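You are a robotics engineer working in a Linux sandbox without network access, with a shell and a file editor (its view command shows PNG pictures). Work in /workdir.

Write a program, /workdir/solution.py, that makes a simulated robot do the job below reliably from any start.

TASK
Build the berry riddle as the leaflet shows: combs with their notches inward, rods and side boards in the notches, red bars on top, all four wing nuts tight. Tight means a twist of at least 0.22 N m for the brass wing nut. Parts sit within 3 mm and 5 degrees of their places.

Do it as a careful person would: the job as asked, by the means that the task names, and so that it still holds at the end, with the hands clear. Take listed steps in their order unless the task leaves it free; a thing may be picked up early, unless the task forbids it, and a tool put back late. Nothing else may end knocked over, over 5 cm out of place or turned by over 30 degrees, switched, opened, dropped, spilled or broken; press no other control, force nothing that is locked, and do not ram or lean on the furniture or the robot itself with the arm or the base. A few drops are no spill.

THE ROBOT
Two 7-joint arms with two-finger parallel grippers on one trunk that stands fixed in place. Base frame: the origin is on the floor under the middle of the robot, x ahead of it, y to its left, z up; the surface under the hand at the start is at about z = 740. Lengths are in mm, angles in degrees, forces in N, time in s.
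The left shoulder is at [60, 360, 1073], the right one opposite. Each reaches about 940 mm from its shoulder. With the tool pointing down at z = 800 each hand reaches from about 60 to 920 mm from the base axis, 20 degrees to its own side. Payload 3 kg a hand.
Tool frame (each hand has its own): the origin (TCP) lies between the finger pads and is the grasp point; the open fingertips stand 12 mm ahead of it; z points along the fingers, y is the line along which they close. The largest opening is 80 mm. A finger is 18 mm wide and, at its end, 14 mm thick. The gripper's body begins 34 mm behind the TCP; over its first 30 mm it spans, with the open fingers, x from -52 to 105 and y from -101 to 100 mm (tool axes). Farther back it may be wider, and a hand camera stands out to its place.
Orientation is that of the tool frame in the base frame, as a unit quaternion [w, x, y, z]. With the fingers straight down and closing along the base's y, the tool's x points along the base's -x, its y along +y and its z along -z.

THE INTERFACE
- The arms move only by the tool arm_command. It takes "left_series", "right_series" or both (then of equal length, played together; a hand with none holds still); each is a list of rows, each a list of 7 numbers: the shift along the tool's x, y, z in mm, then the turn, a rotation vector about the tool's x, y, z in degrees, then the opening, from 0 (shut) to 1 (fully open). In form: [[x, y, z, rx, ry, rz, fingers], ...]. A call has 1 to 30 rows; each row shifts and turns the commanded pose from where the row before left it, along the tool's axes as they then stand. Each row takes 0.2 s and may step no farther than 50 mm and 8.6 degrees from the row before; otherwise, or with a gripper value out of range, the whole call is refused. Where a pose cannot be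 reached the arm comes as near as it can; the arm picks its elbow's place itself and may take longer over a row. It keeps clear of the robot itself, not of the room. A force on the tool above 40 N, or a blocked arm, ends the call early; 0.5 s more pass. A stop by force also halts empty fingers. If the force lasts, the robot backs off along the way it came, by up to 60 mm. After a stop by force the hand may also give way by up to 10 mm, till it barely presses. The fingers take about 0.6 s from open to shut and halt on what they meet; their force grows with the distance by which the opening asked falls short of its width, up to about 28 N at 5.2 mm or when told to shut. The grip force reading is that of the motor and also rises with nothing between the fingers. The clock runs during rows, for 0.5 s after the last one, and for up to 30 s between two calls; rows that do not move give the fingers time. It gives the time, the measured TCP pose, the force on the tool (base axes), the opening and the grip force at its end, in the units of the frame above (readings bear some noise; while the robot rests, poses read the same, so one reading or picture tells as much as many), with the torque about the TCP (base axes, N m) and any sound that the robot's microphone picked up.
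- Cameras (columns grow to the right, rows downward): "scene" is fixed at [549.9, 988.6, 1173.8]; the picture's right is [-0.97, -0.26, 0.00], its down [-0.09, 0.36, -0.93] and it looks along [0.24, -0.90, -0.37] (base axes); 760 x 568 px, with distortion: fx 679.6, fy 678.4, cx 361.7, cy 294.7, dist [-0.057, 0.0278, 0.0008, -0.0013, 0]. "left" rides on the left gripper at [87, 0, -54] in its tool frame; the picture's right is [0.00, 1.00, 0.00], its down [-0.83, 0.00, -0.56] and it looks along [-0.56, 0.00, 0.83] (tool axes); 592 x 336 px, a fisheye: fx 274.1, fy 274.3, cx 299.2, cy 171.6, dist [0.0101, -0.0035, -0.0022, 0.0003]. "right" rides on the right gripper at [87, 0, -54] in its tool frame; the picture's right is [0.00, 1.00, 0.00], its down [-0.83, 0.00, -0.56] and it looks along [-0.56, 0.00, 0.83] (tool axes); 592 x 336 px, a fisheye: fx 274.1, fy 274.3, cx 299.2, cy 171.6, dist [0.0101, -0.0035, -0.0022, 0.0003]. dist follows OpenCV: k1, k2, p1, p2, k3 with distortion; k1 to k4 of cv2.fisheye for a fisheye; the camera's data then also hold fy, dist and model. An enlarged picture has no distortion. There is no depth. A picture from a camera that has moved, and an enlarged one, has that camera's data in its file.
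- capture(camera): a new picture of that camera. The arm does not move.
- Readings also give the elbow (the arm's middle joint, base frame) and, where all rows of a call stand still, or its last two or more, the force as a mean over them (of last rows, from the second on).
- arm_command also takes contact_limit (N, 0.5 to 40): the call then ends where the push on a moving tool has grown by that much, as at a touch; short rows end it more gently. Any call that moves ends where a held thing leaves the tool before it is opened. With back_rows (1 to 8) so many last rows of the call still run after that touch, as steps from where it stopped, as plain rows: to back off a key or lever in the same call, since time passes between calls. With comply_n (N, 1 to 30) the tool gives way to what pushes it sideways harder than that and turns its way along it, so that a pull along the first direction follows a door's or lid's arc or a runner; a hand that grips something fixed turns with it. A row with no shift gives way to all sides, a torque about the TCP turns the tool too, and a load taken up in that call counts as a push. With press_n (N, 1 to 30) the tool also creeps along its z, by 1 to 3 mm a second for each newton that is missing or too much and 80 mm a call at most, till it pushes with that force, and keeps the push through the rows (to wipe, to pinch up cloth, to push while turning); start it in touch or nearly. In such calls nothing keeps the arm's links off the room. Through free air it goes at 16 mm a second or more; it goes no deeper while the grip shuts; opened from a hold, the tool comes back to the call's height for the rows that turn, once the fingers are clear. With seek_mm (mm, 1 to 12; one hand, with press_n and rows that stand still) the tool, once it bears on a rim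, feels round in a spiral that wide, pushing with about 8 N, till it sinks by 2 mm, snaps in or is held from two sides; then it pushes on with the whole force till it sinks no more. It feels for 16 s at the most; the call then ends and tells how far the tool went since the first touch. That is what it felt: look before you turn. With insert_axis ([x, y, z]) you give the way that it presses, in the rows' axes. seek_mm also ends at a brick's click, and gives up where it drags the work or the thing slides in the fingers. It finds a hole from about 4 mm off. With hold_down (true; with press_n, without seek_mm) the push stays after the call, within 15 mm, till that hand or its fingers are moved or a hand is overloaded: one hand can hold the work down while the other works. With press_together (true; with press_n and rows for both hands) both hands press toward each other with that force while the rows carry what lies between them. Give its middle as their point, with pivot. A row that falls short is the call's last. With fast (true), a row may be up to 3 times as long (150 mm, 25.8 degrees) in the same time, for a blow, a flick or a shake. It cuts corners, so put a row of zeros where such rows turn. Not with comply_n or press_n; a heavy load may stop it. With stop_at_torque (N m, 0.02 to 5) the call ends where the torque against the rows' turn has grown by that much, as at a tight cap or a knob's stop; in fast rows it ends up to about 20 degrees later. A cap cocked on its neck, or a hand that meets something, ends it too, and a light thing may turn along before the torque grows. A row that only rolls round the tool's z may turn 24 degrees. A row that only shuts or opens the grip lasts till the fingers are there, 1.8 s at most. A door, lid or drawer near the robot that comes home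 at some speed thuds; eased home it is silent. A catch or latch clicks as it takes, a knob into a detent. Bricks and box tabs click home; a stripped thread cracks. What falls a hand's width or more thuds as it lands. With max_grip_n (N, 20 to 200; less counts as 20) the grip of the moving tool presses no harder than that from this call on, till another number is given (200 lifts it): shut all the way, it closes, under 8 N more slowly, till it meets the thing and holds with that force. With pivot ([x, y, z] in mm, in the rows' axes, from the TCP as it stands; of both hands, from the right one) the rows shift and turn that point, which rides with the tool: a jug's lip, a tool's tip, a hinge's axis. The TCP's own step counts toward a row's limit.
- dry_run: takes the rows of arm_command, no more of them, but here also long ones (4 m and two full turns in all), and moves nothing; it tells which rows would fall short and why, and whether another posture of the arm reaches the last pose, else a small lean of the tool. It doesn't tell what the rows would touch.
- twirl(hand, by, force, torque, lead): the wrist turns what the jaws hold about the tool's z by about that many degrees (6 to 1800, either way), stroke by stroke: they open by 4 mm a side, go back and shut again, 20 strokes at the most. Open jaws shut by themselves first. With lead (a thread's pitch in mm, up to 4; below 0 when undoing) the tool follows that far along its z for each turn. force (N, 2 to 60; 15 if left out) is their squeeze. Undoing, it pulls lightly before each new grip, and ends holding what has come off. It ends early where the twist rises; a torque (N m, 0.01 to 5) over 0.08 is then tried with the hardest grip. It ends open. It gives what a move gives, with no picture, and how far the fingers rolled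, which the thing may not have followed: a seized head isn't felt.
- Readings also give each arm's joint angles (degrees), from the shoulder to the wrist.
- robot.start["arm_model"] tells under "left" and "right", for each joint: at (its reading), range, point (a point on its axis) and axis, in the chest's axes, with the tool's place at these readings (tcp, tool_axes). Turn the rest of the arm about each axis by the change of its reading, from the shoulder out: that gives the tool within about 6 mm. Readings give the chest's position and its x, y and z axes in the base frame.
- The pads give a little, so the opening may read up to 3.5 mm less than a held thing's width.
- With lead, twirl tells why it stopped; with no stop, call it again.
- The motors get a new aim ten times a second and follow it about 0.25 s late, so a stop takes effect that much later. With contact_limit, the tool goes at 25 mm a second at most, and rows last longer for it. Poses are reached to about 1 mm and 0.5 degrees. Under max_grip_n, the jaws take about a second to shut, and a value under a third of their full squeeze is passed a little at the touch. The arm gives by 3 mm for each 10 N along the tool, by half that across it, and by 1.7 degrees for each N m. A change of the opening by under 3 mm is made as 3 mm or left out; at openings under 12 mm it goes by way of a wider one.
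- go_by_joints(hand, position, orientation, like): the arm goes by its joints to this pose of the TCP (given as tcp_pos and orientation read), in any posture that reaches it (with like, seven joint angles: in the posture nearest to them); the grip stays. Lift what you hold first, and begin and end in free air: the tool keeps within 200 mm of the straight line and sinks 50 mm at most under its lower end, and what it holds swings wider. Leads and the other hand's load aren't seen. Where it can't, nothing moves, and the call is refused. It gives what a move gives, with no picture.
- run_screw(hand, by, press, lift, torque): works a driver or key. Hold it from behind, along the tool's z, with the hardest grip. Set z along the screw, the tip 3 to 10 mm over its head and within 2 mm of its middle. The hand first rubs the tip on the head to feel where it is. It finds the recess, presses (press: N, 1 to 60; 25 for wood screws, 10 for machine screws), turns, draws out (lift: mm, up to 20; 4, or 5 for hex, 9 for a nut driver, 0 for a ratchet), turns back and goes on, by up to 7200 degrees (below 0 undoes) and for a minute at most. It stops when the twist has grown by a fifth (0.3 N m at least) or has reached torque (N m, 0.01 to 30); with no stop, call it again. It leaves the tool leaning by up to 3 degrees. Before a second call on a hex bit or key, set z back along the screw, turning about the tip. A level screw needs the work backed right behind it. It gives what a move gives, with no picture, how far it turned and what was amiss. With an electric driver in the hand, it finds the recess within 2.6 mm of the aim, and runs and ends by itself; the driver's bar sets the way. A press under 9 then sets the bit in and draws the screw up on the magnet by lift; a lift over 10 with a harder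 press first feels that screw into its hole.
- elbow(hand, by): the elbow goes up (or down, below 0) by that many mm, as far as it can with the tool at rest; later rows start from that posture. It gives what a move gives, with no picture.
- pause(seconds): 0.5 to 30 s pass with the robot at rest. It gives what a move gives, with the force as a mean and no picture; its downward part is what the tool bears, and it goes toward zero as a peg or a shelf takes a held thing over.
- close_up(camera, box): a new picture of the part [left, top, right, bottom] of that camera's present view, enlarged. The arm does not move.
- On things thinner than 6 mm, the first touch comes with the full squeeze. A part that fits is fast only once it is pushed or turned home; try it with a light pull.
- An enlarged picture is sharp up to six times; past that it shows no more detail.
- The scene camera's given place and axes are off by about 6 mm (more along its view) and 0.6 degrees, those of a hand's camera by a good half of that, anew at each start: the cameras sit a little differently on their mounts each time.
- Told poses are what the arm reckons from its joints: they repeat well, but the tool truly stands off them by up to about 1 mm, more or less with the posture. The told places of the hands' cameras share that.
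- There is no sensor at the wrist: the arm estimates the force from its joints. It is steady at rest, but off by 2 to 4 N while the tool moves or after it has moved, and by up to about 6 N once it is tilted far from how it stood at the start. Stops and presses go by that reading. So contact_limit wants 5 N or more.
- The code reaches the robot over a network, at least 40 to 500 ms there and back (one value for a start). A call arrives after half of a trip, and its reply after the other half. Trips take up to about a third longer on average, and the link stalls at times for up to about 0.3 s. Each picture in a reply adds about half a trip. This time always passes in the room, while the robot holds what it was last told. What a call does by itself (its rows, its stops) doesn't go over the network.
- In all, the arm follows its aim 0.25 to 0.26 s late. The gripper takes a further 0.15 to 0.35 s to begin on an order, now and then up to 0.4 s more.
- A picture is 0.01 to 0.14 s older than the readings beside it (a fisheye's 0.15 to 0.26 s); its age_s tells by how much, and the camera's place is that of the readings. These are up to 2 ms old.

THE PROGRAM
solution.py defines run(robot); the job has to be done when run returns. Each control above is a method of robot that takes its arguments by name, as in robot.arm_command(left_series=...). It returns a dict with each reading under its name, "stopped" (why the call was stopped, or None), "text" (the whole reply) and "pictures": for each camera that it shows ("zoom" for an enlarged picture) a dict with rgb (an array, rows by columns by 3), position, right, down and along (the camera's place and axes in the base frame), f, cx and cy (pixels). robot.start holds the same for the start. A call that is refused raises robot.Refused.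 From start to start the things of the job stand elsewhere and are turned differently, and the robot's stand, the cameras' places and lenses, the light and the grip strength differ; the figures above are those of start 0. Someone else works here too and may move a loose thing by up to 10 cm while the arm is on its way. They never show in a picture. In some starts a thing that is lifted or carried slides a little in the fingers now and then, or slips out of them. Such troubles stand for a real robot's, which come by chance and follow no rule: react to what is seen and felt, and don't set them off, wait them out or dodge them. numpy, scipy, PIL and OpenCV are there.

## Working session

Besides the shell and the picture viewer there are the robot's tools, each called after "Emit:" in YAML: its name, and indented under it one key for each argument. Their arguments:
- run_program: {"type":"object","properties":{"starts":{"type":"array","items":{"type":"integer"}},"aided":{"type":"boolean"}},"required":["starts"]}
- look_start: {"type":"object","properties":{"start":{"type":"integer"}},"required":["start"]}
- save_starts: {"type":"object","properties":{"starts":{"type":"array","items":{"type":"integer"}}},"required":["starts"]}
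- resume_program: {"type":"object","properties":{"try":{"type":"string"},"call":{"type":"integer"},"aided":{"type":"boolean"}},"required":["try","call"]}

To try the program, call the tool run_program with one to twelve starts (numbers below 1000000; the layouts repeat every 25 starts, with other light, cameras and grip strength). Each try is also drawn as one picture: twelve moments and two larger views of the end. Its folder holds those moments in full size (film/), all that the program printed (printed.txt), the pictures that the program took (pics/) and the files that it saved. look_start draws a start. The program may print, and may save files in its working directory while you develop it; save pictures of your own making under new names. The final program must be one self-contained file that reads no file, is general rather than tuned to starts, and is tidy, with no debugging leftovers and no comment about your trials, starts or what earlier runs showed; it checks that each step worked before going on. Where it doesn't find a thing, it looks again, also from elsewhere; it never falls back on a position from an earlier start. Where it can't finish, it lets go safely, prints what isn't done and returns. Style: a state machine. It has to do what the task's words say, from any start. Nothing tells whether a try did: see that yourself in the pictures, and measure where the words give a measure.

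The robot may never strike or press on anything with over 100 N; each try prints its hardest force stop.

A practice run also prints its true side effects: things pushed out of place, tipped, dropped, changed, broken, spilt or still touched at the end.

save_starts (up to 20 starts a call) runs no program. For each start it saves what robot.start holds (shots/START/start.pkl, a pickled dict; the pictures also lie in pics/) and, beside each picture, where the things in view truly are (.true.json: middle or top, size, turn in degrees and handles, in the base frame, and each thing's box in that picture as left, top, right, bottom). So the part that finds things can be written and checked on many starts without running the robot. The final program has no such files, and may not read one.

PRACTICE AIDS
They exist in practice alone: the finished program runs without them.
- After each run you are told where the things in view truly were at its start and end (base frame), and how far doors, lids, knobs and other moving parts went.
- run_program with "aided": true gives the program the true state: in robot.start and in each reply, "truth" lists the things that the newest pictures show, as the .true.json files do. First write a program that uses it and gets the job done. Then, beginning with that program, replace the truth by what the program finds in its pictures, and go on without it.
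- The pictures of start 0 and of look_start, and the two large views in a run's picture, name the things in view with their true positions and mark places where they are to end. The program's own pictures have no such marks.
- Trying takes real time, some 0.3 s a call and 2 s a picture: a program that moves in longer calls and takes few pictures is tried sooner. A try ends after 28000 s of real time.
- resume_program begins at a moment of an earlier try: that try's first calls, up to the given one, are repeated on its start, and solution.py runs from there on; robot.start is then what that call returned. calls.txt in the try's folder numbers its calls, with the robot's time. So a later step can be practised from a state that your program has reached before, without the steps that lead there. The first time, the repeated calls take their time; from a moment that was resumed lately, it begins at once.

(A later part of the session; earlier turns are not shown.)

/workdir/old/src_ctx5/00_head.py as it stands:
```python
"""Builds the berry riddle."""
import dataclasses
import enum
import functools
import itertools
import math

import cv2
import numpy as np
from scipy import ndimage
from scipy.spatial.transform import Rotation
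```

View /tmp/a.png

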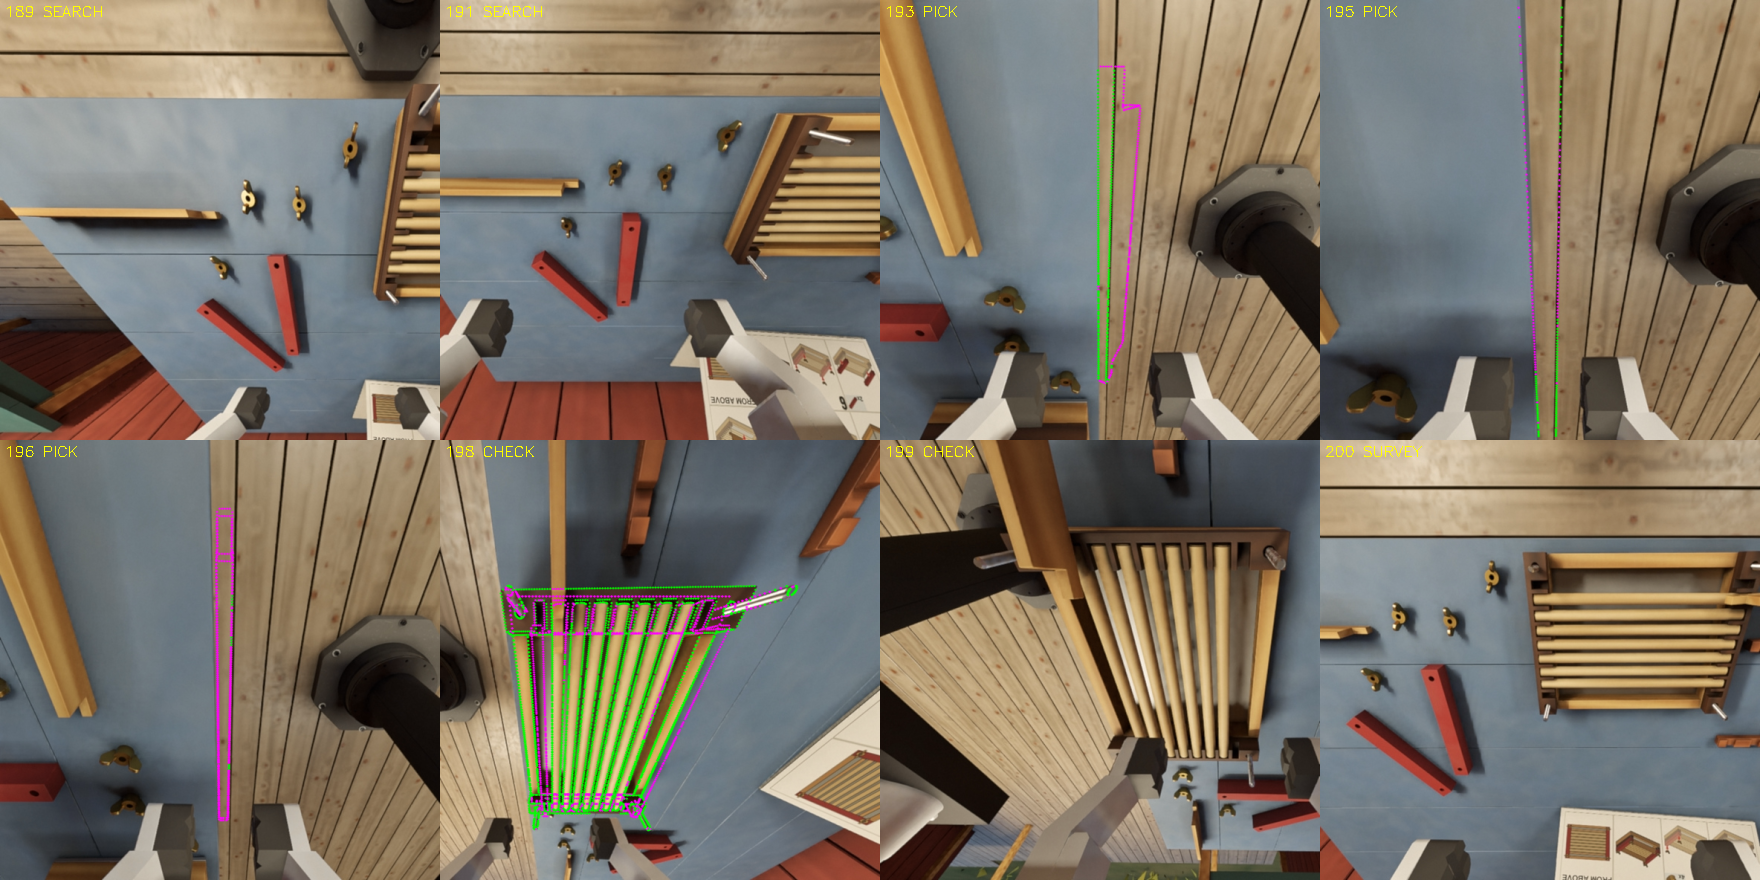

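```bash
cd /workdir; ls; ls runs | tail -20; wc -l src/*.py
```

```text
__pycache__
dev
old
pics
py
runs
shots
solution.py
src
start0
025_start6
025_start7
025_start8
025_start9
026_start15
026_start19
026_start23
026_start27
026_start31
026_start35
026_start39
026_start43
027_start0
028_start0
029_start50
029_start51
029_start52
029_start53
029_start54
029_start55
    15 src/00_head.py
   131 src/10_geometry.py
   214 src/20_shapes.py
   237 src/30_vision.py
   236 src/40_survey.py
   109 src/45_search.py
   190 src/50_arm.py
   408 src/60_plan.py
   619 src/70_states.py
  2159 total
```

```bash
cd /workdir; cat src/00_head.py src/10_geometry.py src/20_shapes.py
```

```text
"""Builds the berry riddle."""
import collections
import dataclasses
import enum
import functools
import itertools
import math

import cv2
import numpy as np
from scipy import ndimage
from scipy.spatial import KDTree
from scipy.spatial.transform import Rotation


# ---------------------------------------------------------------- geometry

X, Y, Z = np.eye(3)


def frame(position=(0, 0, 0), turn=None):
    """A rigid pose as a 4 x 4 matrix."""
    pose = np.eye(4)
    pose[:3, 3] = position
    if turn is not None:
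        pose[:3, :3] = turn
    return pose


def rotation(vector):
    """The matrix of a rotation vector in degrees."""
    return cv2.Rodrigues(np.radians(np.array(vector, float)))[0]


def rotation_vector(turn):
    return Rotation.from_matrix(turn[:3, :3]).as_rotvec(degrees=True)


def shift(x=0.0, y=0.0, z=0.0):
    return frame((x, y, z))


def spin(x=0.0, y=0.0, z=0.0):
    return frame(turn=rotation((x, y, z)))


def offset(six):
    """A pose from three shifts and a rotation vector."""
    return frame(six[:3], rotation(six[3:]))


def difference(a, b):
    """Shift and rotation vector that lead from pose a to pose b, in the axes of a."""
    step = inverse(a) @ b
    return np.r_[step[:3, 3], rotation_vector(step)]


def inverse(pose):
    return frame(-pose[:3, :3].T @ pose[:3, 3], pose[:3, :3].T)


def apply(pose, points):
    return np.asarray(points, float) @ pose[:3, :3].T + pose[:3, 3]


def flat_pose(x, y, z, yaw):
    return frame((x, y, z), rotation((0, 0, yaw)))


def raised(pose, by):
    return shift(z=by) @ pose


def at_height(pose, z):
    return raised(pose, z - pose[2, 3])


def unrolled(pose):
    """The pose turned about its x axis till its y axis is level."""
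    across = unit(np.cross(Z, pose[:3, 0]))
    across *= math.copysign(1, across @ pose[:3, 1])
    return frame(pose[:3, 3], np.c_[pose[:3, 0], across, np.cross(pose[:3, 0], across)])


def roll_of(pose):
    return math.degrees(math.atan2(pose[2, 1], pose[2, 2]))


def yaw_of(pose):
    return math.degrees(math.atan2(pose[1, 0], pose[0, 0]))


def tilt_of(pose):
    return math.degrees(math.acos(np.clip(pose[2, 2], -1, 1)))


def wrap(angle, period=360.0):
    return (angle + period / 2) % period - period / 2


def unit(vector):
    vector = np.asarray(vector, float)
    return vector / np.maximum(np.linalg.norm(vector, axis=-1, keepdims=True), 1e-9)


def distance(a, b):
    """Distance between the origins of two poses."""
    return float(np.linalg.norm(a[:3, 3] - b[:3, 3]))


def box(x0, x1, y0, y1, z0, z1):
    return np.array([[min(x0, x1), min(y0, y1), min(z0, z1)], [max(x0, x1), max(y0, y1), max(z0, z1)]], float)


def corners(boxes):
    """The eight corners of a box, or of each of several."""
    boxes = np.reshape(boxes, (-1, 2, 3))
    return np.concatenate([boxes[:, ends, [0, 1, 2]] for ends in itertools.product((0, 1), repeat=3)])


def skin(boxes, spacing):
    """Points on the outer faces of a set of boxes."""
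    points = []
    for low, high in boxes:
        lines = [np.linspace(a, b, 1 + math.ceil((b - a) / spacing)) for a, b in zip(low, high)]
        points.append(np.stack(np.meshgrid(*lines), -1).reshape(-1, 3))
    points = np.unique(np.concatenate(points).round(2), axis=0)
    return points[box_distance(points, boxes) > -0.1]


def rays_blocked(eye, points, boxes):
    """Which of the sight lines from the eye to the points pass through a box."""
    step = points - eye
    step = 1 / np.where(np.abs(step) < 1e-9, 1e-9, step)[:, None]
    low, high = (boxes[:, 0] - eye) * step, (boxes[:, 1] - eye) * step
    enter, leave = np.minimum(low, high).max(2), np.maximum(low, high).min(2)
    return ((enter < leave) & (enter < 1) & (leave > 0)).any(1)


def box_distance(points, boxes):
    """Distance from each point to the nearest box, below zero inside one."""
    x, y, z = (np.maximum(boxes[:, 0, i, None] - points[:, i], points[:, i] - boxes[:, 1, i, None]) for i in range(3))
    outside = np.sqrt(np.maximum(x, 0) ** 2 + np.maximum(y, 0) ** 2 + np.maximum(z, 0) ** 2)
    return (outside + np.minimum(np.maximum(np.maximum(x, y), z), 0)).min(0)


# ---------------------------------------------------------------- the parts
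# Each part's frame lies in the middle of its underside (a rod's on its axis), x along it, z up.

TABLE_Z, RACK_HEIGHT = 740.0, 12.0
BASE_TOP, STUD_TOP = 32.0, 90.0
STUD_X, STUD_Y, STUD_RADIUS = 118.0, 83.0, 3.0
STUD_PLACES = [(STUD_X * s, STUD_Y * t) for s in (-1, 1) for t in (-1, 1)]
COMB_HEIGHT, BAR_HEIGHT, HOLE_RADIUS = 20.0, 26.0, 4.0
NOTCH_FLOOR, NOTCH_BACK = 8.0, -6.0
ROD_NOTCHES = [17.0 * i for i in range(-3, 4)]
BOARD_NOTCHES = [-66.0, 66.0]
ROD_NOTCH_HALF, BOARD_NOTCH_HALF = 6.5, 4.5
ROD_HALF, ROD_RADIUS = 123.5, 6.0
BOARD_HEIGHT, TENON_HEIGHT = 38.0, 12.0
HUB_RADIUS, HUB_HEIGHT, BORE_RADIUS = 8.25, 10.0, 3.3


class Shape:
    """The edges that a camera sees of a part, and the boxes that fill it."""

    def __init__(self, name, colour, spacing, creases=True):
        self.name, self.colour, self.spacing, self.creases = name, colour, spacing, creases
        self.edges = np.zeros((0, 4, 3))   # point, tangent and the normals of the two faces
        self.rounds = np.zeros((0, 7))     # point on a cylinder's axis, the axis, the radius
        self.boxes = np.zeros((0, 2, 3))
        self.cores = np.zeros((0, 2, 3))   # what hides the part's own edges

    def skin(self):
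        return skin(self.boxes, 6.0)

    def spine(self):
        """Points along the middle of the shape, from end to end."""
        low, high = self.skin.min(0), self.skin.max(0)
        return (low + high) / 2 + np.outer(np.linspace(low[0], high[0], 21), X)

    def rolled(self, roll):
        """A turn about the spine."""
        return shift(*self.spine[10]) @ spin(x=roll) @ shift(*-self.spine[10])

    def lying(self, place, roll):
        """The pose on the table at a place, rolled over by so much."""
        pose = flat_pose(*place[:3, 3], yaw_of(place)) @ self.rolled(roll)
        return raised(pose, TABLE_Z - apply(pose, self.skin)[:, 2].min())

    def along(self, a, b):
        a, b = np.array(a, float), np.array(b, float)
        count = max(2, round(np.linalg.norm(b - a) / self.spacing))
        return a + np.outer((np.arange(count) + 1) / (count + 1), b - a), unit(b - a)

    def add_edges(self, *columns):
        self.edges = np.concatenate([self.edges, np.stack(np.broadcast_arrays(*columns), axis=1)])

    def line(self, a, b, face, other_face):
        self.add_edges(*self.along(a, b), unit(face), unit(other_face))

    def ring(self, centre, face, radius, inner=False, count=28):
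        angle = np.linspace(0, 2 * np.pi, count, endpoint=False)
        u = unit(np.cross(face, Y + 0.1 * X))
        out = np.outer(np.cos(angle), u) + np.outer(np.sin(angle), np.cross(face, u))
        self.add_edges(centre + radius * out, np.cross(face, out), face, face if inner else out)

    def cylinder(self, a, b, radius):
        points, axis = self.along(a, b)
        self.rounds = np.concatenate([self.rounds, [[*p, *axis, radius] for p in points]])

    def solid(self, block, core=None):
        self.boxes = np.concatenate([self.boxes, [block]])
        core = block + [[0.35], [-0.35]] if core is None else core
        self.cores = np.concatenate([self.cores, [core]])

    def block_edges(self, block, skip=()):
        """The twelve edges of a box, but for those between the pairs of faces in skip."""
        for i, j, k in ((0, 1, 2), (0, 2, 1), (1, 2, 0)):
            for side_i in (0, 1):
                for side_j in (0, 1):
                    if "-+"[side_i] + "xyz"[i] + "-+"[side_j] + "xyz"[j] in skip:
                        continue
                    ends = block.copy()
                    ends[:, i], ends[:, j] = block[side_i, i], block[side_j, j]
                    self.line(*ends, np.eye(3)[i] * (2 * side_i - 1), np.eye(3)[j] * (2 * side_j - 1))

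    def outline(self, eye):
        """Points and tangents of the edges that face the eye, and for those on the outline the way out."""
        points, tangents, face, other = self.edges.transpose(1, 0, 2)
        sight = unit(eye - points)
        a, b = (face * sight).sum(1), (other * sight).sum(1)
        outward = (face + other) * (np.minimum(a, b) < 0)[:, None]
        keep = np.maximum(a, b) > 0.08 if self.creases else a * b < 0
        found = [(points[keep], tangents[keep], outward[keep])]
        centres, axes, radius = self.rounds[:, :3], self.rounds[:, 3:6], self.rounds[:, 6:]
        to_eye = eye - centres
        to_eye -= axes * (to_eye * axes).sum(1, keepdims=True)
        cos = np.minimum(radius / np.maximum(np.linalg.norm(to_eye, axis=1, keepdims=True), 1e-6), 1)
        for side in (-1, 1):
            out = unit(to_eye) * cos + side * np.cross(axes, unit(to_eye)) * np.sqrt(1 - cos ** 2)
            keep = cos[:, 0] < 0.7
            found.append(((centres + radius * out)[keep], axes[keep], out[keep]))
        points, tangents, outward = (np.concatenate(column) for column in zip(*found))
        seen = ~rays_blocked(eye, points, self.cores)
        return points[seen], tangents[seen], outward[seen]


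def make_studs(places, name="stud", colour=None, spacing=0.7):
    shape = Shape(name, colour, spacing)
    for x, y in places:
        shape.cylinder((x, y, BASE_TOP + 2), (x, y, STUD_TOP - 1), STUD_RADIUS)
        shape.ring((x, y, STUD_TOP), Z, 2.0, inner=True)
        shape.solid(box(x - 3, x + 3, y - 3, y + 3, BASE_TOP, STUD_TOP),
                    box(x - 1.8, x + 1.8, y - 1.8, y + 1.8, BASE_TOP, STUD_TOP - 1.5))
    return shape


def make_base():
    shape = make_studs(STUD_PLACES, "base", "wood", 3.0)
    shape.block_edges(box(-130, 130, -96, 96, 4, BASE_TOP))
    for s in (-1, 1):
        shape.solid(box(106 * s, 130 * s, -96, 96, 0, BASE_TOP))
        shape.solid(box(-107, 107, 82 * s, 96 * s, 0, BASE_TOP))
        shape.line((106 * s, -82, BASE_TOP), (106 * s, 82, BASE_TOP), Z, -s * X)
        shape.line((-106, 82 * s, BASE_TOP), (106, 82 * s, BASE_TOP), Z, -s * Y)
    shape.solid(box(-128, 128, -94, 94, 0, 3))
    return shape


def make_bar():
    shape = Shape("bar", "red", 2.0)
    shape.solid(box(-96, 96, -12, 12, 0, BAR_HEIGHT))
    shape.block_edges(shape.boxes[0])
    for s in (-1, 1):
        shape.ring((STUD_Y * s, 0, BAR_HEIGHT), Z, HOLE_RADIUS, inner=True)
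    return shape


def make_comb():
    """The notches open toward +y."""
    shape = Shape("comb", "brown", 2.0)
    top = COMB_HEIGHT
    shape.block_edges(box(-96, 96, -12, 12, 0, top), skip=("+y+z",))
    shape.solid(box(-96, 96, -12, 12, 0, NOTCH_FLOOR))
    shape.solid(box(-96, 96, -12, NOTCH_BACK, 0, top))
    notches = sorted([(x - ROD_NOTCH_HALF, x + ROD_NOTCH_HALF) for x in ROD_NOTCHES]
                     + [(x - BOARD_NOTCH_HALF, x + BOARD_NOTCH_HALF) for x in BOARD_NOTCHES])
    for a, b in notches:
        shape.line((a, NOTCH_BACK, top), (b, NOTCH_BACK, top), Z, Y)
        shape.line((a, 12, NOTCH_FLOOR), (b, 12, NOTCH_FLOOR), Z, Y)
        shape.line((a, NOTCH_BACK, top), (a, 12, top), Z, X)
        shape.line((b, NOTCH_BACK, top), (b, 12, top), Z, -X)
    for a, b in np.reshape([-96, *np.ravel(notches), 96], (-1, 2)):
        shape.solid(box(a, b, -12, 12, 0, top))
        shape.line((a, 12, top), (b, 12, top), Z, Y)
    for s in (-1, 1):
        shape.ring((STUD_Y * s, 0, top), Z, HOLE_RADIUS, inner=True)
    return shape


def make_rod():
    shape = Shape("rod", "wood", 1.5, creases=False)
    shape.cylinder((1 - ROD_HALF, 0, 0), (ROD_HALF - 1, 0, 0), ROD_RADIUS)
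    shape.solid(box(-ROD_HALF, ROD_HALF, -6, 6, -6, 6), box(-123, 123, -3.8, 3.8, -3.8, 3.8))
    for s in (-1, 1):
        shape.ring((ROD_HALF * s, 0, 0), s * X, ROD_RADIUS - 1.2, count=56)
    return shape


def make_board():
    shape = Shape("board", "wood", 1.5)
    profile = [(ROD_HALF, 0), (ROD_HALF, TENON_HEIGHT), (105.25, TENON_HEIGHT), (105.25, BOARD_HEIGHT)]
    profile += [(-x, z) for x, z in profile[::-1]]
    corners = np.array([(x, 0, z) for x, z in profile], float)
    faces = [unit(np.cross(Y, b - a)) for a, b in zip(corners, np.roll(corners, -1, 0))]
    for i, face in enumerate(faces):
        for s in (-1, 1):
            shape.line(corners[i] + 4 * s * Y, corners[(i + 1) % len(corners)] + 4 * s * Y, face, s * Y)
        if np.cross(faces[i - 1], face) @ Y < -0.5:
            for _ in range(3):
                shape.line(corners[i] - 4 * Y, corners[i] + 4 * Y, faces[i - 1], face)
    shape.solid(box(-ROD_HALF, ROD_HALF, -4, 4, 0, TENON_HEIGHT))
    shape.solid(box(-105.25, 105.25, -4, 4, 0, BOARD_HEIGHT))
    return shape


def make_nut():
    shape = Shape("nut", "brass", 1.0)
    shape.ring((0, 0, HUB_HEIGHT), Z, HUB_RADIUS)
    shape.ring((0, 0, HUB_HEIGHT), Z, BORE_RADIUS, inner=True)
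    shape.ring((0, 0, 0), -Z, HUB_RADIUS)
    shape.cylinder((0, 0, 0), (0, 0, HUB_HEIGHT), HUB_RADIUS)
    shape.solid(box(-8.2, 8.2, -8.2, 8.2, 0, HUB_HEIGHT), box(-5.6, 5.6, -5.6, 5.6, 0.3, HUB_HEIGHT - 0.3))
    for s in (-1, 1):
        wing = [(9, 3), (17.6, 13), (17.9, 16), (16.6, 19), (14, 20), (11, 20), (8.5, 18.5), (6, 11)]
        for (xa, za), (xb, zb) in zip(wing, wing[1:]):
            for t in (-1, 1):
                shape.line((xa * s, 1.8 * t, za), (xb * s, 1.8 * t, zb), ((zb - za) * s, 0, xa - xb), t * Y)
        shape.solid(box(6 * s, 18 * s, -2, 2, 3, 20), box(9 * s, 16 * s, -1.6, 1.6, 12, 18.3))
        shape.solid(box(6 * s, 12 * s, -2, 2, 3, 12), box(7 * s, 11.5 * s, -1.6, 1.6, 6.6, 12))
    return shape


def finger_boxes(gap):
    """In the tool's frame."""
    blocks = np.array([box(-9, 9, 0, 14.2, -7, 12.2), box(-9, 9, 6, 17.5, -11, -7), box(-9, 9, 8, 20.5, -15, -11),
                       box(-11, 11, 11, 27, -34, -15)]) + gap / 2 * Y
    return np.concatenate([blocks, blocks[:, ::-1] * -Y + blocks * (X + Z)])


# The gripper's body, the camera and the wrist, in the tool's frame.
HAND = np.array([box(-23, 23, -101, 101, -62, -34), box(-35, 35, -103, 103, -140, -62), box(-52, -20, -18, 18, -95, -46),
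                 box(30, 72, -6, 6, -95, -58), box(68, 106, -14, 14, -82, -36), box(-65, 65, -65, 65, -330, -140)])
BASE, BAR, COMB, ROD, BOARD, NUT = make_base(), make_bar(), make_comb(), make_rod(), make_board(), make_nut()
STUD = make_studs([(0, 0)])
```

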